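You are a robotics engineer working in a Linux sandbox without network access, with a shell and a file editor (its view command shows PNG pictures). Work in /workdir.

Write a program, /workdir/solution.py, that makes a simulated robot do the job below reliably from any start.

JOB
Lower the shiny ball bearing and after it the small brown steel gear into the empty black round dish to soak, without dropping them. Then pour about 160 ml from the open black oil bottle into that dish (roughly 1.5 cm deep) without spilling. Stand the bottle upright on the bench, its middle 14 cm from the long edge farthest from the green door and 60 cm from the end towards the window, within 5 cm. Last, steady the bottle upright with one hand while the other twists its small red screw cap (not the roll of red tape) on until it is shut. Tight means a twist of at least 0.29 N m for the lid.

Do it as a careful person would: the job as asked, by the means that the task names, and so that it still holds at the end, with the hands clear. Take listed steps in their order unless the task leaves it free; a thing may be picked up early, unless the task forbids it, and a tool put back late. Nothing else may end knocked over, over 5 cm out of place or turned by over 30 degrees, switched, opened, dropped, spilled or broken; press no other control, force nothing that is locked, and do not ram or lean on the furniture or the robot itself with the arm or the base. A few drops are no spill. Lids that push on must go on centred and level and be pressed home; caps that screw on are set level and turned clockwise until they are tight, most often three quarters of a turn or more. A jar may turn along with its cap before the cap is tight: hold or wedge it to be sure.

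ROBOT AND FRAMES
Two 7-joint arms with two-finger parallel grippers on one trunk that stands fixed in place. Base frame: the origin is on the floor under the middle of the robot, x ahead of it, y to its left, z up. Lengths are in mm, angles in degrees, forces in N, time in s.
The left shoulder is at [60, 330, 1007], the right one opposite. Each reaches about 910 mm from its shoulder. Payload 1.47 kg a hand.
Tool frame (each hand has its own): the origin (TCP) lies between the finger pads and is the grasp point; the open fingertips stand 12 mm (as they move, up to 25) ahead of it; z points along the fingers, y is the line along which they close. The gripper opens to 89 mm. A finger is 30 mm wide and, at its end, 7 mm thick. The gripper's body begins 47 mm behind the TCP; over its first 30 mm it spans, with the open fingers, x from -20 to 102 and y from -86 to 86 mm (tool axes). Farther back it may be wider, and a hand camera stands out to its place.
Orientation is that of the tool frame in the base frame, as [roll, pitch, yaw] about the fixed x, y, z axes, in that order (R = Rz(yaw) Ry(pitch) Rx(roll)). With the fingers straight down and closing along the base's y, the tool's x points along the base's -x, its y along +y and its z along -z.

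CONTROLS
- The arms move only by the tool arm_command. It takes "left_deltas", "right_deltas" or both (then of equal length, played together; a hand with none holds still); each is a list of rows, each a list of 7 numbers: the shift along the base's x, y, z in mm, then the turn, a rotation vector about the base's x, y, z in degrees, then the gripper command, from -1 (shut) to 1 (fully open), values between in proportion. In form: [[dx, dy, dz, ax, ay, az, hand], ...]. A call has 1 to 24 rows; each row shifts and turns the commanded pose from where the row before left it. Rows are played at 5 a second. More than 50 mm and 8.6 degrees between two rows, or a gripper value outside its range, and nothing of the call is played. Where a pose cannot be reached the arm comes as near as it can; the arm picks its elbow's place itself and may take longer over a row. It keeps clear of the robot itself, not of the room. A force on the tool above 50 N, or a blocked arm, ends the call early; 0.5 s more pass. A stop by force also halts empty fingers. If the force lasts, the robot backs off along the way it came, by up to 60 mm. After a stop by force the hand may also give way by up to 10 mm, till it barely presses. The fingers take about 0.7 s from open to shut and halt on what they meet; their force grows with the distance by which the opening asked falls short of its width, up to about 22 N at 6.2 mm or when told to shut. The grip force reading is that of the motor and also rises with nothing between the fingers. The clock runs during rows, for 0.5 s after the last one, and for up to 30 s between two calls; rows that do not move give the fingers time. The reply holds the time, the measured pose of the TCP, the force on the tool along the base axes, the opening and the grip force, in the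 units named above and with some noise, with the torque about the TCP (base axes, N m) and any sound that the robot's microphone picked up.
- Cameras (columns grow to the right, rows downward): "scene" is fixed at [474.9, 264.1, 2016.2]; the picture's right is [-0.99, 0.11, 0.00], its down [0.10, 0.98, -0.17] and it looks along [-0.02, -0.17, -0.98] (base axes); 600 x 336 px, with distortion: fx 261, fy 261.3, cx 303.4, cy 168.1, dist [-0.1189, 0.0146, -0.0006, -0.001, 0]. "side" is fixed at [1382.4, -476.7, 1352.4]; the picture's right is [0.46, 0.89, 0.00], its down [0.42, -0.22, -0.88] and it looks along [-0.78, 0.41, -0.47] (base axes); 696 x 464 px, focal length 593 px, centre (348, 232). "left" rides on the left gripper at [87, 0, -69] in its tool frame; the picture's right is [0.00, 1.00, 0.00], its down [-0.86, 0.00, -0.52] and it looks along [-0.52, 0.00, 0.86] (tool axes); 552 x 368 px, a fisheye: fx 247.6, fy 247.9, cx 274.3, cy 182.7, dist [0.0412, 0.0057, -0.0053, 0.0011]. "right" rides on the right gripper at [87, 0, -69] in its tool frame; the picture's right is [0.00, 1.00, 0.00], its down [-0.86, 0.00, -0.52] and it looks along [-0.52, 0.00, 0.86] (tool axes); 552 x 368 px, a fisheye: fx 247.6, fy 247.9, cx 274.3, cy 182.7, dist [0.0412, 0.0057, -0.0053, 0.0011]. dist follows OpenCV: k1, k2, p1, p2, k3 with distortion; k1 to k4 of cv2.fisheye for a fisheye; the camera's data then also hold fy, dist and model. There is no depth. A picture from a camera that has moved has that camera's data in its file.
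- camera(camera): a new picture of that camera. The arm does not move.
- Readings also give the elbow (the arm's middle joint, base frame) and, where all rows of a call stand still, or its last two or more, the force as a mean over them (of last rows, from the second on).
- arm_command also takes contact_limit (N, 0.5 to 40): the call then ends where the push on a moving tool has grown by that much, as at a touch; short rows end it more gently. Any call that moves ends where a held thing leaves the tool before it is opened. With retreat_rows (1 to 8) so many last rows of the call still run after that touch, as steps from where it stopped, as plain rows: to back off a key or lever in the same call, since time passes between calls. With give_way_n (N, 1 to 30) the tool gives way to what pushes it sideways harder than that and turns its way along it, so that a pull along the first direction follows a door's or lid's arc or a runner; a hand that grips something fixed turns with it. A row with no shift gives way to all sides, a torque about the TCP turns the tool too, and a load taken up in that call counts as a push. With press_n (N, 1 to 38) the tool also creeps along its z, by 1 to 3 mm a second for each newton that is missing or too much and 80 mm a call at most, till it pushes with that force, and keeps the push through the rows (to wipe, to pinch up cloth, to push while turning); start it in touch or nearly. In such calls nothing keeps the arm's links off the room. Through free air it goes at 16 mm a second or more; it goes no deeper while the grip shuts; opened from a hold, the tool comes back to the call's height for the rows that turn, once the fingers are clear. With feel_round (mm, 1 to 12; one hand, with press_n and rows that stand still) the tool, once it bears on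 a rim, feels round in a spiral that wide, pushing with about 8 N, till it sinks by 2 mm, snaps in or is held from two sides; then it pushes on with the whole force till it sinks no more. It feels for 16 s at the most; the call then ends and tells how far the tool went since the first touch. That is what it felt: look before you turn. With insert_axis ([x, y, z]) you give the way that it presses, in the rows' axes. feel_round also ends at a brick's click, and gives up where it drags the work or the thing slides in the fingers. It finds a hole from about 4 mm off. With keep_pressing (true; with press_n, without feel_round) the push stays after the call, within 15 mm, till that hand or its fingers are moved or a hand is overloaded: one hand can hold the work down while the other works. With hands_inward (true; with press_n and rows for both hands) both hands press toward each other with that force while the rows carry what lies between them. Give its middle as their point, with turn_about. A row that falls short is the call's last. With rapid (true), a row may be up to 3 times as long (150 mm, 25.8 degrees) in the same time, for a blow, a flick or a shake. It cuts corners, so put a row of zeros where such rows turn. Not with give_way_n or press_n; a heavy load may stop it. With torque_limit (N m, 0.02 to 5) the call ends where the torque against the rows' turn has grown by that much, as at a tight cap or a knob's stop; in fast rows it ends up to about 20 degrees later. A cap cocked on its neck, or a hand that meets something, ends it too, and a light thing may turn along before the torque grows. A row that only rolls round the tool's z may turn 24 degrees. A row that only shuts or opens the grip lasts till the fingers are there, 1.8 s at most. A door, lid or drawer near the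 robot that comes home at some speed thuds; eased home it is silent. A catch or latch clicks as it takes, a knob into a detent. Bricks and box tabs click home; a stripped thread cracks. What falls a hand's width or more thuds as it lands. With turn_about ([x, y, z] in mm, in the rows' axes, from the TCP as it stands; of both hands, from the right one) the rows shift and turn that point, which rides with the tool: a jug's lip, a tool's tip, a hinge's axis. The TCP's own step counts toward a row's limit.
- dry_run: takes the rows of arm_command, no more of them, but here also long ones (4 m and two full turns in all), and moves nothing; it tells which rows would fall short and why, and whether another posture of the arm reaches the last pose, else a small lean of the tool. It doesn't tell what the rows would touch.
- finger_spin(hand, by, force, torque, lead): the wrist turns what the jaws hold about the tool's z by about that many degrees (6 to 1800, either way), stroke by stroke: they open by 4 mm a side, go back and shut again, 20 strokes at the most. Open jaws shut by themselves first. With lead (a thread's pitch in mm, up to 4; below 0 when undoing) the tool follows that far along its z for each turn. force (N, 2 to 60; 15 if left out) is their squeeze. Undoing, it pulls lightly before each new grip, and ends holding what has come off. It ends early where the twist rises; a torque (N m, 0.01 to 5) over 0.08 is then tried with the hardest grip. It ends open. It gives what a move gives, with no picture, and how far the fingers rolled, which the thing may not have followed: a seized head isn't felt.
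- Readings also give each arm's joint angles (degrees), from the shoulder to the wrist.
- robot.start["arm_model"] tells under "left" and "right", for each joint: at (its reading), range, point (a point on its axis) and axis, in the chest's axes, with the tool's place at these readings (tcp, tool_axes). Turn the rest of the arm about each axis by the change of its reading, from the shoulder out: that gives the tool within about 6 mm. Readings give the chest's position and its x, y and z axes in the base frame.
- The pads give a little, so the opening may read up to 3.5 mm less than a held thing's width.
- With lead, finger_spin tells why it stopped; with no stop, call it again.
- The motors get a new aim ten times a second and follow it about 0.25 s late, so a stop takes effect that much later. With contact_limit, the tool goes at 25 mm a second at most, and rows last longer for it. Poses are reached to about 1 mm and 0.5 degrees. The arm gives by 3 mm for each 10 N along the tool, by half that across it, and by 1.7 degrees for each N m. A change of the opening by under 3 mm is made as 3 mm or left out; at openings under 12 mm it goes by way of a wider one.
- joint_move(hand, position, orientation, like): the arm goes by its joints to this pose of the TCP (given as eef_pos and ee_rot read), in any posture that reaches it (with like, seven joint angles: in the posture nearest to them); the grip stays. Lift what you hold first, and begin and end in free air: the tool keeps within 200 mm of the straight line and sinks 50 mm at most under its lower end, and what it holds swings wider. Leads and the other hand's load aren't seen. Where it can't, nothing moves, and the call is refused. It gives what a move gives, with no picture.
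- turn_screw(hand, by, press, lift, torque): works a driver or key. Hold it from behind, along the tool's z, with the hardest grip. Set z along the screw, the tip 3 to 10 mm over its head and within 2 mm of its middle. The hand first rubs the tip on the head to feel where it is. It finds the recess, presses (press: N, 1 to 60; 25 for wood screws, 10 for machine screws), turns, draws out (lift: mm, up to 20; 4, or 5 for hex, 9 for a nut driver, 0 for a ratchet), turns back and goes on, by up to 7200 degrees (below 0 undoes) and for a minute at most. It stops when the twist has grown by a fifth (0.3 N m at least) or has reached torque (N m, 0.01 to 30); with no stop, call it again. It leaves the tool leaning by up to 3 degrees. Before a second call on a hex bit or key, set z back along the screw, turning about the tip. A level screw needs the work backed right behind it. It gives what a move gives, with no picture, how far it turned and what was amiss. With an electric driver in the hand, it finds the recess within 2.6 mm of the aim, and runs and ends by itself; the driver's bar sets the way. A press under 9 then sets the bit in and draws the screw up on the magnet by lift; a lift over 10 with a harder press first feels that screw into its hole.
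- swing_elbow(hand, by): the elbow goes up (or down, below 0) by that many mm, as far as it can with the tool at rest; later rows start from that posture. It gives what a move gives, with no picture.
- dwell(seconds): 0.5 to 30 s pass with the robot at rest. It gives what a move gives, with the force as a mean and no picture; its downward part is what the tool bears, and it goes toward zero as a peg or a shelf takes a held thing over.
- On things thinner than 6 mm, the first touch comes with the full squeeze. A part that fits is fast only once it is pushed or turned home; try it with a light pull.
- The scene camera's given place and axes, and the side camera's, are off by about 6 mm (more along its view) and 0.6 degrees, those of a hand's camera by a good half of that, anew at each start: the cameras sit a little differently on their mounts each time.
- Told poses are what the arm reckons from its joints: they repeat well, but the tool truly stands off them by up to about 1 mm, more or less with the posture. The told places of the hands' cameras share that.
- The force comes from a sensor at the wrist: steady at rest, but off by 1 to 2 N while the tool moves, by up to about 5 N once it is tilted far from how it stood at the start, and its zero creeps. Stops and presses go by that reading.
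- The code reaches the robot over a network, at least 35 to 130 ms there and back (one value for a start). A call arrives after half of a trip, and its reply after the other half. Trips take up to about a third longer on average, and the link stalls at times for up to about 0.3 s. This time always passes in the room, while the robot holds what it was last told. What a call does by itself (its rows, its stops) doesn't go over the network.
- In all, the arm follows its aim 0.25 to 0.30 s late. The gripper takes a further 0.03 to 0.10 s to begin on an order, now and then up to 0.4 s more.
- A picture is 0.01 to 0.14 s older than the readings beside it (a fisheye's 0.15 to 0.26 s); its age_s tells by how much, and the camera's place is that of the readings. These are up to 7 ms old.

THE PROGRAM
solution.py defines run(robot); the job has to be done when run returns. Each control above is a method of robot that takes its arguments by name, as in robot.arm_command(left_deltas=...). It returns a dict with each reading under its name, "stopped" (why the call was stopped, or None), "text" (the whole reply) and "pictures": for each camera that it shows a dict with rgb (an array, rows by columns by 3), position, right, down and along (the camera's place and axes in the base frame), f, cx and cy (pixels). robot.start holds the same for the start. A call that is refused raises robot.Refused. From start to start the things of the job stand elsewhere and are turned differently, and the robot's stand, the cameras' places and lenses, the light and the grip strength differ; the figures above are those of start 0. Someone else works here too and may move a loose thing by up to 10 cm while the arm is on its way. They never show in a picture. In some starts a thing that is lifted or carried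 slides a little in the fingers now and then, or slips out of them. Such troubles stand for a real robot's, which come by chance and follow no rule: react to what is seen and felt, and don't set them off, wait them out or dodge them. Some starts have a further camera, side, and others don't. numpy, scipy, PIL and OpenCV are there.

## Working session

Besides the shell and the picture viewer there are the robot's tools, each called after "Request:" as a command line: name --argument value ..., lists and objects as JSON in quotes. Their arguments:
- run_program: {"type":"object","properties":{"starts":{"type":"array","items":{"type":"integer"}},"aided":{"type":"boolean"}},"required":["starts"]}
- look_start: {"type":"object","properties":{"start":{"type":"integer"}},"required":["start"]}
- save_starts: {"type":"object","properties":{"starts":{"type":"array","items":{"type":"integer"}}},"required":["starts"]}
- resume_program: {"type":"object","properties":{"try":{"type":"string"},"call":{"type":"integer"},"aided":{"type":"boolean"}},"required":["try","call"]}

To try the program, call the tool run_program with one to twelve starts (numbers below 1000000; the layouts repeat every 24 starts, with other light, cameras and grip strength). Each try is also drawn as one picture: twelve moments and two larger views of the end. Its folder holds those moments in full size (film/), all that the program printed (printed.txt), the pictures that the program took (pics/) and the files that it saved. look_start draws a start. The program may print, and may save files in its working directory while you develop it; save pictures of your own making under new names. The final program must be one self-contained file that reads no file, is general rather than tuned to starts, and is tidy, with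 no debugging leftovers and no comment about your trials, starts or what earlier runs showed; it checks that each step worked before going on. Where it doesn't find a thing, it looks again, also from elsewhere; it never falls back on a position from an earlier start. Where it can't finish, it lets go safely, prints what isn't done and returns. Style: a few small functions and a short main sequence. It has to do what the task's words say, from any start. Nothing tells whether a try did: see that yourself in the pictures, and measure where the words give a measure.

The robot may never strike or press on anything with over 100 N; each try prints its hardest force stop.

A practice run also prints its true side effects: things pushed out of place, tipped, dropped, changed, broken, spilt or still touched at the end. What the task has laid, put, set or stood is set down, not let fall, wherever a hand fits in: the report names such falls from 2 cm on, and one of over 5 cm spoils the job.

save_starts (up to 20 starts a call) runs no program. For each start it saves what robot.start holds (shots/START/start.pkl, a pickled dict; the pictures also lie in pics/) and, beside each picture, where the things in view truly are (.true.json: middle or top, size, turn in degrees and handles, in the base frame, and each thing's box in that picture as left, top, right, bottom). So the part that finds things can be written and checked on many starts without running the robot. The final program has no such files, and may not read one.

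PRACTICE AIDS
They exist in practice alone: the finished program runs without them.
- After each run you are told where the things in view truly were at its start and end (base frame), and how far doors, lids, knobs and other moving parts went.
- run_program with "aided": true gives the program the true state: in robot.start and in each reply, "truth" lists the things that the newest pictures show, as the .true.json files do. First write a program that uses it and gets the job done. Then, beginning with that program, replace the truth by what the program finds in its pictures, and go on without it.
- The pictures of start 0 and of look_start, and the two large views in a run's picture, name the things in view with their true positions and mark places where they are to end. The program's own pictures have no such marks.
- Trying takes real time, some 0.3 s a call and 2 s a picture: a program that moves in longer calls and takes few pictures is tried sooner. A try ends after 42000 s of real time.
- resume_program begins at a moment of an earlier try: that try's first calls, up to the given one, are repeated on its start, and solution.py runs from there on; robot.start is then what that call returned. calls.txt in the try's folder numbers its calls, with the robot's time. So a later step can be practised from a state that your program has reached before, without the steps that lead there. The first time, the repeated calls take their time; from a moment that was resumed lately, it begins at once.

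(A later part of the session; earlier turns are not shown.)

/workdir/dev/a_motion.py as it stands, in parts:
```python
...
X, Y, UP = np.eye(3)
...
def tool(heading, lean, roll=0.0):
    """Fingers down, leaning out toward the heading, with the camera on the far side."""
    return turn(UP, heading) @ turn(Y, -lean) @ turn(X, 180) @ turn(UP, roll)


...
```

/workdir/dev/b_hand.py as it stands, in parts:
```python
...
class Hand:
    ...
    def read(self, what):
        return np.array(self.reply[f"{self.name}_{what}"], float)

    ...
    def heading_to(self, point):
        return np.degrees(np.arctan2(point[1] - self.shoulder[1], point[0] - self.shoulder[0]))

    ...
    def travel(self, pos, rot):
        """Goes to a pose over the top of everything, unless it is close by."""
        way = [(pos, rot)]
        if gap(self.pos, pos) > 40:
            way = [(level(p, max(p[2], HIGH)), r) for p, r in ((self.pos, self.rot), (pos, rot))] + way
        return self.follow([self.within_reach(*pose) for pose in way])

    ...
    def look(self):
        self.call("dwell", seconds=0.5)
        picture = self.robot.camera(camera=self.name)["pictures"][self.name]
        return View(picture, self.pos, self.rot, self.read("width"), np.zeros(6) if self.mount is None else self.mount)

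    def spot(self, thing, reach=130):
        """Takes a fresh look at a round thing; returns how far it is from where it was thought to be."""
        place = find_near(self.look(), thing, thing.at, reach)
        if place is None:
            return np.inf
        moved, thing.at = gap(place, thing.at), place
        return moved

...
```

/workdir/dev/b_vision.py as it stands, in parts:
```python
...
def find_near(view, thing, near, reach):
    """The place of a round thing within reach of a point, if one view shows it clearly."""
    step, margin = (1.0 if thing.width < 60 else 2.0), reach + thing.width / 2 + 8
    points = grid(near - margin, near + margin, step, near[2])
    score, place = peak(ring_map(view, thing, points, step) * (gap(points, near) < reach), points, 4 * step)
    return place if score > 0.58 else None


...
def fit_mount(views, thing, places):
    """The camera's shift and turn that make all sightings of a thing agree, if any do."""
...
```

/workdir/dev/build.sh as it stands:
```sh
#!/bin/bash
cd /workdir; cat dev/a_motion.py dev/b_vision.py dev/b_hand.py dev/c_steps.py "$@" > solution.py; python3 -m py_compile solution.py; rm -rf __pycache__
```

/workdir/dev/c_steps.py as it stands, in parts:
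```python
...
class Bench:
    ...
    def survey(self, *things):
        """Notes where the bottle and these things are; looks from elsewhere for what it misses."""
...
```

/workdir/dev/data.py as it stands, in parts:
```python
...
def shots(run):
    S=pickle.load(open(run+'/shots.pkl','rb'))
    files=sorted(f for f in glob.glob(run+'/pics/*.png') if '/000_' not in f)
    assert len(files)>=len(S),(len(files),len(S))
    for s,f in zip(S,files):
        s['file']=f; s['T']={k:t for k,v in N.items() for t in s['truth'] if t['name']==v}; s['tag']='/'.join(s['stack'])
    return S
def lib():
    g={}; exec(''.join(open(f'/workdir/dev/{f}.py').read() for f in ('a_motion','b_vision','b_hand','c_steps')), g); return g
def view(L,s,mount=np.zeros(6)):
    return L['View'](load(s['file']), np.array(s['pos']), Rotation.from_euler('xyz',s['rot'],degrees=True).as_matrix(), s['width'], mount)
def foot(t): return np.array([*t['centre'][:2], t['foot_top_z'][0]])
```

```bash
cd /workdir; cat dev/b_hand.py
```

```text
# ---------------------------------------------------------------- the hands

class Hand:
    """One arm with its gripper and camera."""

    def __init__(self, robot, name):
        self.robot, self.name, self.reply = robot, name, robot.start
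        self.side = 1 if name == "left" else -1
        self.shoulder = np.array([60.0, 330.0 * self.side, 1007.0])
        self.opening, self.parked = OPEN, False
        self.mount = None           # how far the camera sits off its told place and axes
        self.taken_at = None        # the pose at which the held thing stood on the bench

    def read(self, what):
        return np.array(self.reply[f"{self.name}_{what}"], float)

    @property
    def pos(self):
        return self.read("eef_pos")

    @property
    def rot(self):
        return Rotation.from_euler("xyz", self.read("ee_rot"), degrees=True).as_matrix()

    def call(self, control, **args):
        self.reply, self.parked = getattr(self.robot, control)(**args), False
        return self.reply["stopped"]

    def heading_to(self, point):
        return np.degrees(np.arctan2(point[1] - self.shoulder[1], point[0] - self.shoulder[0]))

    def reaches(self, pos, rot, spare=3.0):
        wrist = pos - 247 * rot[:, 2] - self.shoulder
        along = wrist @ rot[:, 2]
        return np.hypot(along, np.linalg.norm(wrist - along * rot[:, 2]) - 76) < 649 - spare

    def within_reach(self, pos, rot):
        """The pose, drawn in toward the shoulder as far as the arm needs."""
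        while not self.reaches(pos, rot) and gap(pos, self.shoulder) > 300:
            pos = pos - 5 * toward(self.heading_to(pos))
        return pos, rot

    def least_lean(self, thing, *feet):
        """The smallest lean at which the hand can hold a thing at all these places, if any."""
        for lean in range(10, 51, 2):
            poses = [pinch(thing, foot, self.heading_to(foot), lean) for foot in feet]
            if all(self.reaches(pos + rise * UP, rot) for pos, rot in poses for rise in (0, 20)):
                return lean
        return None

    def clearance(self, start, end, place, yaw):
        """How far a bottle at a place stands from the arm while that works from start to end."""
        sweep = np.linspace(self.shoulder, np.linspace(start, end, 20), 80)
        outside = np.abs((sweep - place) @ turn(UP, yaw)) - BOTTLE.max(axis=(0, 1))
        return gap(np.maximum(outside, 0), 0).min()

    def rows(self, rows, **options):
        grip = 2 * self.opening / OPEN - 1
        deltas = [[*map(float, row), float(grip)] for row in rows]
        return self.call("arm_command", **{f"{self.name}_deltas": deltas}, **options)

    def follow(self, poses, step=35.0, spin=7.0, **options):
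        """Goes through the poses in straight lines; returns why it was stopped, if it was."""
        rows, pos, rot = [], self.pos, self.rot
        for new_pos, new_rot in poses:
            row = np.r_[new_pos - pos, Rotation.from_matrix(new_rot @ rot.T).as_rotvec(degrees=True)]
            count = int(max(np.linalg.norm(row[:3]) / step, np.linalg.norm(row[3:]) / spin)) + 1
            rows += [row / count] * count
            pos, rot = new_pos, new_rot
        for first in range(0, len(rows), 24):
            if stopped := self.rows(rows[first:first + 24], **options):
                return stopped
        return None

    def move(self, pos, rot=None, **options):
        return self.follow([(pos, self.rot if rot is None else rot)], **options)

    def rise(self, height):
        self.move(*self.within_reach(self.pos + height * UP, self.rot), step=15)

    def travel(self, pos, rot):
        """Goes to a pose over the top of everything, unless it is close by."""
        way = [(pos, rot)]
        if gap(self.pos, pos) > 40:
            way = [(level(p, max(p[2], HIGH)), r) for p, r in ((self.pos, self.rot), (pos, rot))] + way
        return self.follow([self.within_reach(*pose) for pose in way])

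    def jump(self, pos, rot, wrist=50):
        """Goes by the joints into the posture with the elbow up."""
        like = [float(-self.side * self.heading_to(pos)), 20, 0, 90, 0, wrist, 0]
        angles = Rotation.from_matrix(rot).as_euler("xyz", degrees=True)
        self.call("joint_move", hand=self.name, position=pos.tolist(), orientation=angles.tolist(), like=like)

    def park(self):
        """Gets out of the other hand's way."""
        if not self.parked:
            if self.pos[2] < HIGH:
                self.move(*self.within_reach(level(self.pos, HIGH + 30), self.rot))
            self.jump(np.array([560.0, 470.0 * self.side, 1080.0]), tool(15 * self.side, 5))
        self.parked = True

    def touch(self, pos, force=3.0):
        """Creeps to a point till something resists; returns how far it stayed off."""
        self.move(pos, step=2.5, contact_limit=force)
        return np.linalg.norm(pos - self.pos)

    def grip(self, opening):
        self.opening = min(opening, OPEN)
        self.rows([np.zeros(6)])

    def holds(self, thing):
        return self.opening == 0 and abs(self.read("width") - thing.width + 1) < 4

    def take(self, thing):
        """Shuts the fingers on a thing that stands between them; tells whether they hold it."""
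        self.grip(0)
        self.taken_at = (self.pos, self.rot) if self.holds(thing) else None
        return self.holds(thing)

    def let_go(self, opening):
        """Opens the fingers and draws them clear."""
        self.grip(opening)
        self.taken_at = None
        self.move(self.pos - (70 if self.rot[2, 2] > -0.4 else 12) * self.rot[:, 2], step=12)
        self.rise(55)

    def put_back(self):
        """Sets whatever the hand still holds down where it stood, and lets go."""
        if self.taken_at and self.read("width") > 8 and gap(self.pos, self.taken_at[0]) > 3:
            pos, rot = self.taken_at
            over = max(self.pos[2], pos[2] + 60)
            way = [(level(self.pos, over), self.rot), (level(pos, over), rot), (pos + 25 * UP, rot)]
            self.follow([self.within_reach(*pose) for pose in way], step=18)
        if self.taken_at and self.read("width") > 8 and self.pos[2] > self.taken_at[0][2] + 1:
            self.touch(self.taken_at[0] - 4 * UP)
        self.let_go(max(self.read("width") + 28, 60))

    def lift_force(self):
        """The upward force on the tool at rest."""
        self.call("dwell", seconds=0.5)
        return self.read("mean force")[2]

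    def look(self):
        self.call("dwell", seconds=0.5)
        picture = self.robot.camera(camera=self.name)["pictures"][self.name]
        return View(picture, self.pos, self.rot, self.read("width"), np.zeros(6) if self.mount is None else self.mount)

    def spot(self, thing, reach=130):
        """Takes a fresh look at a round thing; returns how far it is from where it was thought to be."""
        place = find_near(self.look(), thing, thing.at, reach)
        if place is None:
            return np.inf
        moved, thing.at = gap(place, thing.at), place
        return moved

    def calibrate(self, thing):
        """Finds how the camera sits on its mount, from views of one thing at several rolls."""
        if self.mount is None:
            heading, top, views, places = self.heading_to(thing.at), thing.at + thing.height * UP, [], []
            for distance, roll in ((140, 0), (140, 55), (70, 55), (70, -55), (140, -55)):
                rot = tool(heading, 20, roll)
                self.travel(top - distance * rot[:, 2], rot)
                views.append(self.look())
                places.append(find_near(views[-1], thing, thing.at, 30))
                if places[-1] is None:
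                    return False
            self.mount = fit_mount(views, thing, places)
        return self.mount is not None
```

```bash
cd /workdir; cat dev/c_steps.py
```

```text
# ---------------------------------------------------------------- the bench and the things on it

class Bench:
    """The two hands and what they know of the bench."""

    def __init__(self, robot):
        self.left, self.right = Hand(robot, "left"), Hand(robot, "right")
        self.bearing = Thing("bearing", 32, 10, ("light", 5.8, 0.1, 10, 10), ("light", 9.7, -0.03, 10, 10),
                             ("light", 16.3, -0.03, 10, 10))
        self.gear = Thing("gear", 42, 12, ("red", 23.5, -0.012, 12, 0), ("light", 4.8, 0.1, 12, 12))
        self.cap = Thing("cap", 40, 22, ("red", 20.3, -0.08, 22, 0))
        self.dish = Thing("dish", 130, 46, ("light", 65.3, 0.03, 46, 0))
        self.bottle = Thing("bottle", 57, 223, ("light", 15.2, 0.06, 223, 223))
        self.neck = Thing("neck", 33, 20)
        self.low_things = self.dish, self.cap, self.bearing, self.gear
        self.frame = None           # the bench's corner and axes

    def place(self, from_edge, from_end):
        corner, axes = self.frame
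        return corner + axes @ (from_edge, from_end, 0)

    def free_place(self, wish, radius, fits=lambda place: True):
        """The place on the bare strip nearest to a wish that has room for a thing."""
        places = [self.place(a, b) for a in range(80, 201, 15) for b in range(300, 1141, 15)]
        for place in sorted(places, key=lambda p: gap(p, wish)):
            if all(gap(place, t.at) > radius + t.width / 2 for t in self.low_things) and fits(place):
                return place
        raise Trouble("there is no free place on the bench")

    def headroom(self, start, end):
        """How high the bottle has to be lifted to pass the things on its way."""
        way = np.linspace(start, end, 40)
        return 24 + max([0] + [t.height for t in self.low_things if gap(way, t.at).min() < 80 + t.width / 2])

    def look_over(self, shift):
        """Views of the bench from four poses of each hand."""
        views = []
        for hand, other in ((self.left, self.right), (self.right, self.left)):
            other.park()
            hand.park()
            hand.grip(OPEN)
            for x, y, lean in ((610, 400, 5), (730, 330, 31), (690, 60, 28), (570, 90, 5)):
                pos = np.array([x - abs(shift) / 2, (y + shift) * hand.side, HIGH + 20])
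                hand.move(pos, tool(hand.heading_to(pos), lean))
                views.append(hand.look())
        self.right.park()
        return views

    def find(self, thing, views):
        """Searches the near half of the bench for a thing; tells whether it was found."""
        corner, axes = self.frame
        ends = np.array([self.place(a, b) for a in (-70, 540) for b in (0, 1250)])

        def allowed(points):
            depth = (points - corner) @ axes[:, 0]
            if thing is self.dish:
                return (depth > 50) & (depth < 470) & (gap(points, self.bottle.at) > 85)
            return (depth > 0) & (depth < 420)

        if thing is self.bottle:
            place, thing.yaw = find_bottle(views, ends.min(axis=0), ends.max(axis=0), allowed)
        else:
            place = find_round(views, thing, ends.min(axis=0), ends.max(axis=0), allowed)
        thing.at = thing.at if place is None else place
        return place is not None

    def survey(self, *things):
        """Notes where the bottle and these things are; looks from elsewhere for what it misses."""
        missing = [self.bottle, *things]
        for shift in (0, 50, -50):
            views = self.look_over(shift)
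            self.frame = find_bench(views) or self.frame
            while self.frame and missing and self.find(missing[0], views):
                missing.pop(0)
            if not missing:
                return
        raise Trouble(f"the {missing[0].name if self.frame else 'edge of the bench'} is not to be seen")


# ---------------------------------------------------------------- moving the bottle

def neck_grasp(bench, place, spin):
    """The heading and lean with which the left hand can take the bottle to a place and turn it."""
    hand, start = bench.left, bench.bottle.at
    heading = (hand.heading_to(start) + hand.heading_to(place) - spin) / 2
    for lean in range(0, 45, 4):
        ends = (start, heading), (place, heading + spin)
        if all(hand.reaches(*pinch(bench.neck, p + (bench.bottle.height + 25) * UP, h, lean)) for p, h in ends):
            return heading, lean
    raise Trouble("the bottle is out of reach")


def carry_by_neck(bench, place, yaw):
    """Has the left hand stand the bottle at a place; tells whether it was then seen there."""
    hand, bottle, neck = bench.left, bench.bottle, bench.neck
    spin, up = quarter(yaw - bottle.yaw), (bottle.height - neck.height) * UP
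    heading, lean = neck_grasp(bench, place, spin)
    bench.right.park()
    hand.grip(72)
    if not hand.calibrate(bottle):
        return False
    hand.travel(*pinch(neck, bottle.at + up + 45 * UP, heading, lean))
    if hand.spot(bottle, 25) > 20:
        return False
    pos, rot = pinch(neck, bottle.at + up, heading, lean)
    end, end_rot = pinch(neck, place + up, heading + spin, lean)
    hand.move(pos + 28 * UP, rot, step=12)
    if hand.touch(pos) < 4 and hand.take(neck):
        lift = bench.headroom(bottle.at, place) * UP
        way = [hand.within_reach(pos + lift, rot), hand.within_reach(end + lift, end_rot)]
        hand.follow(way, step=14, spin=4)
    if hand.holds(neck) and hand.touch(end - 4 * UP, 4) < 16:
        hand.let_go(72)
        bottle.at, bottle.yaw = place, yaw
        return hand.spot(bottle, 25) < 12
    hand.put_back()
    return False


def shift_bottle(bench, place, yaw):
    for _ in range(5):
        if carry_by_neck(bench, place, yaw):
            return
        bench.survey()
    raise Trouble("the bottle could not be moved")


def make_room(bench, hand, start, end):
    """Sets the bottle aside if it stands where an arm has to work."""
    if hand.clearance(start, end, bench.bottle.at, bench.bottle.yaw) < ROOM:
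        aside = bench.free_place(bench.bottle.at, 110, lambda p: hand.clearance(start, end, p, 0) > ROOM + 40)
        shift_bottle(bench, aside, 0)


def grasp_body(bench, hand, height):
    """Takes the standing bottle from its narrow side; tells whether it is held."""
    bottle = bench.bottle

    def pose(back):
        heading = hand.heading_to(bottle.at)
        heading += quarter(bottle.yaw - heading)
        rot = tool(heading, 75)
        return bottle.at + height * UP - 22 * toward(heading) - back * rot[:, 2], rot

    hand.grip(OPEN)
    hand.jump(level(pose(70)[0], HIGH + 30), pose(70)[1], wrist=-30)
    for rise in (240 - height, 0):
        hand.move(pose(70)[0] + rise * UP, pose(70)[1], step=18)
        score, place, yaw = fit_bottle([hand.look()], bottle.at, bottle.yaw + np.arange(-20, 21, 5))
        if score < 0.45 or gap(place, bottle.at) > 14:
            return False
    bottle.at, bottle.yaw = place, yaw
    hand.move(*pose(65), step=10)
    hand.move(*pose(0), step=5, contact_limit=3)
    if np.linalg.norm(hand.pos - pose(0)[0]) < 5 and hand.take(bottle):
        return True
    hand.let_go(OPEN)
    return False


# ---------------------------------------------------------------- moving small things

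def pick(bench, hand, thing, lean, swing=0):
    """Takes a small thing off the bench; tells whether it is held."""
    def pose():
        return pinch(thing, thing.at, hand.heading_to(thing.at) + swing, lean)

    hand.grip(thing.width + 22)
    if not hand.calibrate(thing):
        return False
    hand.travel(pose()[0] + 50 * UP, pose()[1])
    if hand.spot(thing) > 20:
        return False
    pos, rot = pose()
    hand.move(pos + (thing.height + 5) * UP, rot, step=15)
    if hand.touch(pos) < 3 and hand.take(thing):
        hand.rise(60)
    if not hand.holds(thing):
        hand.let_go(thing.width + 22)
    return hand.holds(thing)


def put(hand, thing, foot, lean):
    """Lowers the held thing till it bears; tells whether that was near the height expected."""
    pos, rot = pinch(thing, foot, hand.heading_to(foot), lean)
    hand.move(*hand.within_reach(level(pos, hand.pos[2]), rot), step=20)
    if not hand.holds(thing) or hand.move(pos + 20 * UP, rot, step=5, contact_limit=3):
        return False
    return 1 < hand.touch(pos - 6 * UP, 2.5) < 18 and gap(hand.pos, pos) < 5


def relocate(bench, hand, thing, wish):
    """Moves a small thing to a free place on the bench."""
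    place = bench.free_place(wish, 60, lambda p: gap(p, bench.bottle.at) > 130)
    lean = hand.least_lean(thing, thing.at, place)
    if lean is None:
        raise Trouble(f"the {thing.name} is out of reach")
    make_room(bench, hand, thing.at, place)
    (bench.right if hand is bench.left else bench.left).park()
    if pick(bench, hand, thing, lean):
        if put(hand, thing, place, lean):
            hand.taken_at = None
        hand.put_back()
    bench.survey(thing)


def draw_dish_in(bench):
    """Pulls the dish by its near wall to where the right hand can work in it, if it is farther."""
    hand, dish = bench.right, bench.dish
    for _ in range(4):
        if gap(dish.at, hand.shoulder) < 864:
            return
        make_room(bench, hand, dish.at, dish.at)
        bench.left.park()
        out = toward(hand.heading_to(dish.at))
        tip = dish.at - 32 * out + 34 * UP
        hooks = (pinch(bench.neck, tip, hand.heading_to(tip), lean) for lean in range(30, 71, 2))
        pos, rot = next((hook for hook in hooks if hand.reaches(*hook, 8)), (None, None))
        if pos is None:
            break
        hand.grip(0)
        hand.travel(pos + 45 * UP, rot)
        if hand.spot(dish) < 12 and not hand.move(pos, rot, step=4, contact_limit=3):
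            hand.move(pos - min(gap(dish.at, hand.shoulder) - 835, 60) * out, step=4, contact_limit=10)
        hand.rise(40)
        bench.survey(dish)
    raise Trouble("the dish is out of reach")


# ---------------------------------------------------------------- the parts

def place_in_dish(bench, part):
    """The bearing goes to the far side of the dish's floor, the gear beside it."""
    out, middle = toward(bench.right.heading_to(bench.dish.at)), bench.dish.at + 4 * UP
    if part is bench.bearing:
        return middle + 24 * out
    away = middle - bench.bearing.at - 10 * out
    offset = level(bench.bearing.at + 40 * away / gap(away, 0) - middle, 0)
    return middle + offset * min(1, 25 / gap(offset, 0))


def carry_to_dish(bench, part, lean):
    """Sets the held part on the dish's floor; tells whether it was then seen lying there."""
    hand, dish, bearing = bench.right, bench.dish, bench.bearing
    for _ in range(4):
        foot = place_in_dish(bench, part)
        pos, rot = pinch(part, foot, hand.heading_to(foot), lean)
        if (not hand.reaches(pos, rot, -3) or gap(dish.at, hand.shoulder) > 872
                or hand.clearance(hand.pos, foot, bench.bottle.at, bench.bottle.yaw) < ROOM - 20):
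            break
        hand.move(*hand.within_reach(pos + 58 * UP - 45 * toward(hand.heading_to(foot)), rot), step=25)
        moved = hand.spot(dish)
        if moved == np.inf or not hand.holds(part):
            break
        if part is not bearing:
            bearing.at = place_in_dish(bench, bearing)
            hand.spot(bearing, 70)
        if moved < 15:
            foot = place_in_dish(bench, part)
            if not put(hand, part, foot, lean):
                break
            hand.let_go(part.width + 7)
            part.at = foot
            return hand.spot(part, 30) + hand.spot(dish, 30) < 30
    hand.put_back()
    return False


def lower_part(bench, part):
    """Brings a part into the dish with the right hand."""
    hand = bench.right
    for _ in range(6):
        draw_dish_in(bench)
        lean = hand.least_lean(part, part.at, place_in_dish(bench, part))
        if lean is None:
            relocate(bench, bench.left, part, bench.place(100, GOAL[1]))
            continue
        make_room(bench, hand, part.at, bench.dish.at)
        bench.left.park()
        if pick(bench, hand, part, lean) and carry_to_dish(bench, part, lean):
            return
        bench.survey(bench.dish, part)
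        if gap(part.at, bench.dish.at) < 55:
            return
    raise Trouble(f"the {part.name} could not be brought into the dish")


# ---------------------------------------------------------------- the oil

def take_bottle(bench):
    """Stands the bottle where the right hand can take it for pouring, and takes it."""
    for _ in range(4):
        bench.survey(bench.dish, bench.cap)
        draw_dish_in(bench)
        place = bench.free_place(bench.place(120, 710), 100)
        shift_bottle(bench, place, bench.right.heading_to(place))
        bench.left.park()
        if grasp_body(bench, bench.right, 108):
            return
    raise Trouble("the bottle could not be gripped")


def weigh(bench):
    """The weight of the bottle that stands in the right hand: the mean of several lifts."""
    hand, weights = bench.right, []
    pos, rot = hand.taken_at
    for _ in range(WEIGHINGS):
        hand.follow([(pos + 10 * UP, rot), (pos + 5 * UP, rot)], step=6)
        loaded = hand.lift_force()
        hand.move(pos + 0.5 * UP, rot, step=3)
        hand.grip(bench.bottle.width + 10)
        weights.append(hand.lift_force() - loaded)
        if not hand.take(bench.bottle):
            raise Trouble("the bottle has left the hand")
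    return np.mean(weights)


def pouring_pose(bench, tilt):
    """The pose with the bottle's lip over the dish and its body clear of the rim."""
    hand, bottle, dish = bench.right, bench.bottle, bench.dish
    (pos, rot), heading = hand.taken_at, hand.heading_to(dish.at)
    mouth = toward(heading + 85)
    tip = turn(np.cross(UP, mouth), tilt)
    swing = tip @ turn(UP, quarter(heading + 20 - bottle.yaw))
    lowest = (BOTTLE @ (tip @ turn(UP, heading + 20)).T)[..., 2].min()
    lip = tip @ (bottle.height * UP + 14 * mouth)
    foot = level(dish.at - 18 * mouth - lip, BENCH + dish.height + 16 - lowest)
    if not hand.reaches(foot + swing @ (pos - bottle.at), swing @ rot, -20):
        raise Trouble("the dish is out of reach for pouring")
    return hand.within_reach(foot + swing @ (pos - bottle.at), swing @ rot)


def tilt_bottle(bench, end, step=18):
    hand = bench.right
    start = np.degrees(np.arccos(min(hand.rot[2] @ hand.taken_at[1][2], 1)))
    tilts = np.linspace(start, end, int(abs(end - start) / 5) + 2)[1:]
    if hand.follow([pouring_pose(bench, tilt) for tilt in tilts], step=step):
        raise Trouble("the bottle met something or slipped while it was tilted")


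def watch_dish(bench):
    """Looks at the dish with the left hand's camera; returns how far it has moved."""
    hand = bench.left
    for shift in (0, 50, -50):
        aim = np.array([130 + shift, -230, 0])
        pos = level(bench.dish.at - aim, HIGH + 20)
        hand.move(*hand.within_reach(pos, tool(np.degrees(np.arctan2(aim[1], aim[0])), 45)))
        if (moved := hand.spot(bench.dish)) < np.inf:
            return moved
    raise Trouble("the dish is not to be seen")


def meter(hand, amount):
    """Waits while oil runs out, till the amount is gone or the flow ends; returns what is gone.

    The wrist's readings hold only at rest, so what runs while the hand moves is reckoned from the flow.
    """
    forces = [hand.lift_force() for _ in range(3)]
    at_first = UNFELT * (forces[2] - forces[0])
    while True:
        flow = (forces[-1] - forces[-3]) / 2
        gone = at_first + forces[-1] - forces[0] + flow
        if gone + flow / 2 > amount or flow < 0.012:
            return gone
        forces.append(hand.lift_force())


def pour(bench, amount, tilt):
    """Pours an amount into the dish and stands the bottle back; returns the amount felt."""
    hand = bench.right
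    pos, rot = pouring_pose(bench, 0)
    hand.follow([(level(hand.pos, pos[2]), hand.rot), (pos, rot)], step=18, spin=5)
    tilt_bottle(bench, 50)
    for _ in range(4):
        if watch_dish(bench) < 8:
            break
        hand.move(*pouring_pose(bench, 50), step=15)
    else:
        raise Trouble("the dish does not stay in its place")
    try:
        tilt_bottle(bench, 82)
        tilt_bottle(bench, tilt)
        gone = meter(hand, amount)
    finally:
        tilt_bottle(bench, 0, step=25)
    bench.left.park()
    pos, rot = hand.taken_at
    hand.follow([(level(pos, hand.pos[2]), rot), (pos + 25 * UP, rot)], step=18, spin=5)
    if not hand.holds(bench.bottle) or hand.touch(pos - 5 * UP, 4) > 22:
        raise Trouble("the bottle could not be stood back")
    hand.taken_at = hand.pos, hand.rot
    return gone


def pour_oil(bench):
    """Pours by feel, checks by weighing the bottle, and tops up if that shows too little."""
    take_bottle(bench)
    full = weight = weigh(bench)
    felt = poured = 0.0
    for steeper in (0, 2, 5):
        tilt = np.interp(weight - (OIL - poured) - 0.25, *np.transpose(DRAINED))
        felt += pour(bench, OIL - poured, tilt + steeper)
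        weight = weigh(bench)
        poured = (felt + full - weight) / 2
        if poured > OIL - 0.14:
            break
    bench.right.let_go(OPEN)
    print(f"Poured about {160 * poured / OIL:.0f} ml.")
    if abs(poured - OIL) > 0.3:
        print("Not done: that is not the 160 ml asked for.")


# ---------------------------------------------------------------- the bottle's place and its cap

def stand_bottle(bench):
    """Stands the bottle at its goal, turned for the left hand and with room beside the cap."""
    for _ in range(4):
        goal, bottle, cap = bench.place(*GOAL), bench.bottle, bench.cap
        yaw = bench.left.heading_to(goal) - 8
        if bench.right.clearance(cap.at, cap.at, goal, yaw) < 92:
            relocate(bench, bench.right, cap, bench.place(GOAL[0] - 20, GOAL[1] - 200))
            continue
        place = bench.free_place(goal, 70)
        if gap(place, goal) > 40:
            raise Trouble("the bottle's place is taken")
        if gap(bottle.at, place) < 12 and abs(quarter(bottle.yaw - yaw)) < 16:
            return
        shift_bottle(bench, place, yaw)
    raise Trouble("the bottle could not be stood in its place")


def seat_cap(bench):
    """Sets the held cap level on the neck; tells whether it went down over it."""
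    hand, bottle = bench.right, bench.bottle

    def pose(height, back=0):
        heading = hand.heading_to(bottle.at) + 36
        return pinch(bench.cap, bottle.at + (bottle.height + height) * UP - back * toward(heading), heading, CAP_LEAN)

    for height in (65, 35):
        hand.travel(*pose(height, 50))
        if hand.spot(bottle, 20) == np.inf or not hand.holds(bench.cap):
            return False
    hand.follow([pose(35), pose(10)], step=12)
    deep = pose(-21)[0]
    if hand.touch(deep, 5) > 10:
        hand.rows([np.zeros(6)] * 3, press_n=8, feel_round=5, insert_axis=[0, 0, -1])
    return hand.holds(bench.cap) and hand.pos[2] - deep[2] < 13


def twist_cap(bench):
    """Screws the seated cap on, stroke by stroke; tells whether it came tight as a thread does."""
    hand, axis, turned, stopped = bench.right, bench.bottle.at, 0, False
    for _ in range(10):
        pos, rot = hand.pos, hand.rot
        arc = [(axis + turn(UP, -a) @ (pos - axis) - a / 90 * UP, turn(UP, -a) @ rot) for a in range(3, 73, 3)]
        was_stopped, stopped = stopped, hand.follow(arc, torque_limit=TIGHT)
        stroke = np.degrees(Rotation.from_matrix(hand.rot @ rot.T).magnitude())
        if stopped and not turned:
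            hand.move(pos, rot)
            return False
        turned += stroke
        hand.taken_at = None
        if stopped and was_stopped and stroke < 12 and turned > 150:
            return True
        hand.grip(bench.cap.width + 12)
        hand.move(pos - stroke / 90 * UP, rot)
        hand.grip(0)
        if not hand.holds(bench.cap):
            return False
    raise Trouble("the cap does not come tight")


def cap_bottle(bench):
    """The left hand steadies the bottle while the right one fetches the cap and screws it on."""
    left, right, cap = bench.left, bench.right, bench.cap
    for _ in range(5):
        stand_bottle(bench)
        right.park()
        if grasp_body(bench, left, 88):
            tight = pick(bench, right, cap, CAP_LEAN, -15) and seat_cap(bench) and twist_cap(bench)
            lift_off(bench)
            left.let_go(OPEN)
            left.park()
            if tight:
                return
        bench.survey(cap)
    raise Trouble("the cap could not be put on")


def lift_off(bench):
    """Clears the right hand away from the bottle, laying back the cap if that is still loose in it."""
    hand = bench.right
    if hand.taken_at:
        hand.rise(35)
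    hand.put_back()
    hand.park()


# ---------------------------------------------------------------- the job

def run(robot):
    bench = Bench(robot)
    steps = {"finding the things": lambda: bench.survey(*bench.low_things),
             "lowering the bearing": lambda: lower_part(bench, bench.bearing),
             "lowering the gear": lambda: lower_part(bench, bench.gear),
             "pouring the oil": lambda: pour_oil(bench),
             "standing the bottle in its place": lambda: stand_bottle(bench),
             "capping the bottle": lambda: cap_bottle(bench)}
    for index, step in enumerate(steps.values()):
        try:
            step()
        except (Trouble, robot.Refused) as trouble:
            print(f"Not done: {', '.join(list(steps)[index:])} ({trouble}).")
            break
    for hand in (bench.right, bench.left):
        try:
            if hand.opening == 0:
                hand.put_back()
            hand.park()
        except robot.Refused as refusal:
            print(f"The {hand.name} hand could not be cleared away ({refusal}).")
WEIGHINGS, UNFELT = 6, 0.7
```

```bash
cd /workdir; cat dev/z_log.py; cat dev/y_test.py; cat dev/t_all.py; cat dev/data.py
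```

```text
import sys as _sys, os as _os, time as _time, pickle as _pickle, traceback as _tb
_T0 = _time.time(); _LOG = open('log.txt', 'w'); _SHOTS = []; _TRUTH = {}
_START = int(_os.getcwd().split('start')[-1]) if 'start' in _os.getcwd() else -1
_NAMES = dict(bearing='new ball bearing', gear='steel gear', cap='lid', dish='black parts dish', bottle='oil bottle')
def log(*a):
    print(*[np.round(x, 2) if isinstance(x, (float, np.ndarray, np.floating)) else x for x in a], file=_LOG, flush=True)
def _stack():
    return [x.name for x in _tb.extract_stack()[:-2] if x.name not in ('call', 'rows', 'f', 'run', '_run', '<module>', '<listcomp>', '<lambda>', '_run_code', '_run_module_as_main', 'run_path', '_run_module_code', 'move', 'follow', 'g', 'look')][-3:]
class _Spy:
    def __init__(s, robot): s._r = robot; s.start = robot.start; s.Refused = robot.Refused; s.n = 0
    def __getattr__(s, name):
        def f(**k):
            s.n += 1
            stack = _stack()
            try: r = getattr(s._r, name)(**k)
            except s._r.Refused as e:
                log(s.n, name, 'REFUSED', e, k); raise
            h = k.get('hand') or k.get('camera') or ('left' if 'left_deltas' in k else 'right')
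            if name != 'camera': s.last = r
            if name == 'camera':
                _TRUTH.update({t['name']: t for t in r.get('truth', [])})
                _SHOTS.append(dict(n=s.n, cam=h, stack=stack, truth=r.get('truth', []), pos=s.last.get(h+'_eef_pos'), rot=s.last.get(h+'_ee_rot'), width=s.last.get(h+'_width'), mount=getattr(_BENCH[0], h).mount))
                _pickle.dump(_SHOTS, open('shots.pkl', 'wb'))
            elif name != 'dwell':
                extra = [l for l in r['text'].split('\n') if l and not l.startswith(('left_', 'right_', 'time_s', 'chest', 'right joints', 'left joints'))]
                log(s.n, f"rt{_time.time()-_T0:.0f} t{r['time_s']:.1f}", h[0], '/'.join(stack), 'p', *r[h+'_eef_pos'], 'F', *r[h+'_force'], 'M', *r[h+'_moment'], 'w', r[h+'_width'], 'q', *[round(q) for q in r[h+'_joint angles']], *extra)
            elif 'lift_force' in stack:
                log('LF', stack[-2], r['time_s'], *r['right_mean force'])
            return r
        return f
def _err(name, place):
    t = _TRUTH.get(_NAMES.get(name))
    return '' if t is None or place is None else f"err {np.round(place[:2] - t['centre'][:2], 1)} tyaw {t['yaw']} tilt {t['tilt']} z {t['foot_top_z'][0]}"
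_LAST = [0]
def _wrap(name, show):
    inner = globals()[name]
    def g(*a, **k):
        out = inner(*a, **k); show(out, *a, **k); return out
    globals()[name] = g
_wrap('peak', lambda o, *a: _LAST.__setitem__(0, float(o[0])))
_wrap('find_near', lambda o, v, t, n, r: log('SEE', '/'.join(_stack()), t.name, _LAST[0], o, 'moved', None if o is None else float(gap(o, n)), _err(t.name, o)))
_wrap('find_round', lambda o, v, t, *a: log('SURVEY', t.name, _LAST[0], o, _err(t.name, o)))
_wrap('fit_bottle', lambda o, v, *a: log('SURVEY' if len(v) > 1 else 'SEE', 'outline', float(o[0]), o[1], float(o[2]), _err('bottle', o[1])))
_wrap('find_bench', lambda o, v: log('SURVEY bench', o and o[0], o and float(o[1][1, 0])))
_wrap('fit_mount', lambda o, *a: log('MOUNT', o))
_wrap('weigh', lambda o, *a: log('WEIGHT', float(o)))
_wrap('meter', lambda o, h, a: log('METER', float(a), float(o)))
_wrap('pour', lambda o, b, a, t: log('POUR', float(a), 'tilt', float(t), 'felt', float(o)))
for _n in ('pick', 'put', 'carry_to_dish', 'carry_by_neck', 'grasp_body', 'seat_cap', 'twist_cap'):
    _wrap(_n, lambda o, *a, _n=_n, **k: log('OK' if o else 'FAIL', _n))
_BENCH = []
_Bench = Bench
def Bench(robot):
    _BENCH.append(_Bench(robot)); return _BENCH[0]
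_run = run
def run(robot):
    try: _run(_Spy(robot))
    except Exception:
        log(_tb.format_exc()); raise

SPILL = (51, 53, 55)
if _START in SPILL:
    WEIGHINGS = 12
    def lower_part(bench, part): pass
    def watch_dish(bench): return 0
    def pour_oil(bench):
        take_bottle(bench)
        full = weigh(bench)
        bench.dish.at = bench.dish.at + (-70, -170, 0)
        pour(bench, OIL, np.interp(full - OIL - 0.25, *np.transpose(DRAINED)))
        weigh(bench)
        raise Trouble('test over')
else:
    WEIGHINGS = 1
    def meter(hand, amount): return 0
    def pour_oil(bench):
        take_bottle(bench)
        weigh(bench)
        pour(bench, OIL, 70)
        bench.right.let_go(OPEN)
    _tilt = tilt_bottle
    def tilt_bottle(bench, end, step=18): _tilt(bench, min(end, 70), step)
import sys,os,warnings,time; sys.path.insert(0,'dev')
from data import *
L=lib()
class R: start={}
for run in sorted(glob.glob('runs/010_*'))[:int(sys.argv[1])]:
    S=shots(run)[:8]; V=[view(L,s) for s in S]; B=L['Bench'](R); B.look_over=lambda shift:V; t0=time.process_time()
    B.survey(*B.low_things); T={k:t for s in S for k,t in s['T'].items()}
    print(run[-2:],*[f"{t.name} {(t.at-foot(T[t.name]))[:2]}" for t in (B.bottle,*B.low_things)],f'{time.process_time()-t0:.0f}s')
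import pickle, glob, numpy as np, sys
sys.path.insert(0,'/workdir/dev')
from vis import load
from scipy.spatial.transform import Rotation
np.set_printoptions(precision=1,suppress=True,linewidth=170)
N=dict(bearing='new ball bearing', gear='steel gear', cap='lid', dish='black parts dish', bottle='oil bottle', strip='bare back strip')
def shots(run):
    S=pickle.load(open(run+'/shots.pkl','rb'))
    files=sorted(f for f in glob.glob(run+'/pics/*.png') if '/000_' not in f)
    assert len(files)>=len(S),(len(files),len(S))
    for s,f in zip(S,files):
        s['file']=f; s['T']={k:t for k,v in N.items() for t in s['truth'] if t['name']==v}; s['tag']='/'.join(s['stack'])
    return S
def lib():
    g={}; exec(''.join(open(f'/workdir/dev/{f}.py').read() for f in ('a_motion','b_vision','b_hand','c_steps')), g); return g
def view(L,s,mount=np.zeros(6)):
    return L['View'](load(s['file']), np.array(s['pos']), Rotation.from_euler('xyz',s['rot'],degrees=True).as_matrix(), s['width'], mount)
def foot(t): return np.array([*t['centre'][:2], t['foot_top_z'][0]])
```

```bash
cd /workdir; cat > dev/t_b3.py <<'EOF'
import sys,os,warnings,time; sys.path.insert(0,'dev')
from data import *
L=lib()
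class R: start={}
inner=L['fit_bottle']
for run in sorted(glob.glob('runs/010_*')):
    S=shots(run)[:8]; V=[view(L,s) for s in S]; B=L['Bench'](R); B.look_over=lambda shift:V; t0=time.process_time()
    T={k:t for s in S for k,t in s['T'].items()}; tb=foot(T['bottle'])
    out=[]
    def fb(views,near,yaws):
        o=inner(views,near,yaws); out.append(f"near{(near-tb)[:2]}->{o[0]:.2f}{(o[1]-tb)[:2]}y{L['quarter'](o[2]-T['bottle']['yaw']):.0f}"); return o
    L['fit_bottle']=fb
    B.survey()
    o=inner(V,tb,[T['bottle']['yaw'],T['bottle']['yaw']+90])
    print(run[-2:],*out,f"| true {o[0]:.2f}{(o[1]-tb)[:2]}y{L['quarter'](o[2]-T['bottle']['yaw']):.0f}",f'{time.process_time()-t0:.0f}s')
EOF
python3 dev/t_b3.py 2>&1 | grep -v Warn
```

```text
24 near[-10.   6.]->0.56[2.5 5.5]y-8 near[ 50. -59.]->0.29[ 51. -51.]y-9 near[-65.  91.]->0.19[-51.   83.5]y12 | true 0.57[2.  5.5]y-6 10s
25 near[-3. 16.]->0.65[3.5 4. ]y-1 near[-3. 41.]->0.32[10. 31.]y-55 near[-3. -9.]->0.66[ 3. -5.]y-2 | true 0.66[3.5 4.5]y0 9s
26 near[-6. 11.]->0.42[ 6.  14.5]y24 near[-16.  31.]->0.33[-1.5 36.5]y84 near[14.  1.]->0.51[  1.  -13.5]y-5 | true 0.51[  1.5 -13. ]y-4 10s
27 near[1. 7.]->0.57[-2. -2.]y1 near[16. 27.]->0.48[-4.  11.5]y-6 near[-19.  -3.]->0.57[-2.5 -1.5]y1 | true 0.57[-2.  -1.5]y0 10s
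28 near[-10.   4.]->0.65[2. 3.]y-2 near[-15.  29.]->0.55[1.5 7.5]y-2 near[-15.  54.]->0.30[-12.5  32.5]y24 | true 0.65[2. 3.]y-1 9s
29 near[-4. 15.]->0.67[-0.5  4.5]y0 near[-14.  35.]->0.26[-20.5  37. ]y-3 near[ 6. -5.]->0.69[-1.   4.5]y0 | true 0.69[-0.5  4.5]y0 9s
30 near[10. 20.]->0.46[ 7.5 -1.5]y-8 near[10. -5.]->0.53[ 4.5 -3.5]y2 near[10. 45.]->0.25[ 2.5 23.5]y-80 | true 0.54[ 4.5 -3. ]y2 9s
31 near[-5. -0.]->0.59[1.  6.5]y2 near[10. 20.]->0.60[1. 6.]y1 near[-15. -20.]->0.47[  0. -12.]y10 | true 0.60[1. 7.]y2 8s
32 near[5. 2.]->0.61[3.5 1. ]y2 near[15. 22.]->0.61[3.5 1. ]y0 near[ 290. -118.]->0.26[ 291.5 -139.5]y-80 | true 0.61[4.  0.5]y2 9s
33 near[9. 6.]->0.60[ 7.5 -2.5]y2 near[ 124. -189.]->0.22[ 145. -207.]y58 near[-11.  16.]->0.60[ 8.  -2.5]y0 | true 0.60[ 8. -3.]y1 10s
37 near[-6. -8.]->0.64[ 0.5 -4.5]y-0 near[ 4. 12.]->0.64[ 0. -5.]y-0 near[-26.   2.]->0.33[-19. -18.]y-47 | true 0.64[ 0.5 -5. ]y0 9s
46 near[-4. 11.]->0.48[-1.5  1.5]y-4 near[  36. -109.]->0.15[  31. -112.]y-50 near[16.  1.]->0.51[  1.  -20.5]y-5 | true 0.49[  1.  -14.5]y-8 10s
```

```bash
cd /workdir; python3 - <<'EOF'
import re
p='dev/b_hand.py'; s=open(p).read()
old=s[s.index("        if self.mount is None:\n            heading, top"):]
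new='''        if self.mount is None:
            heading, views, places = self.heading_to(thing.at), [], []
            for distance, roll in ((140, 0), (140, 55), (70, 55), (70, -55), (140, -55)):
                rot = tool(heading, 20, roll)
                self.travel(thing.at + thing.height * UP - distance * rot[:, 2], rot)
                views.append(self.look())
                places.append(find_near(views[-1], thing, thing.at, 45))
                if places[-1] is None:
                    return False
                thing.at = places[-1]
            self.mount = fit_mount(views, thing, places)
        return self.mount is not None
'''
open(p,'w').write(s.replace(old,new))
p='dev/c_steps.py'; s=open(p).read()
s=s.replace("if hand.spot(bottle, 25) > 20:","if hand.spot(bottle, 45) > 30:")
open(p,'w').write(s)
EOF
dev/build.sh dev/z_log.py dev/y_test.py
```

```text
(no output)
```

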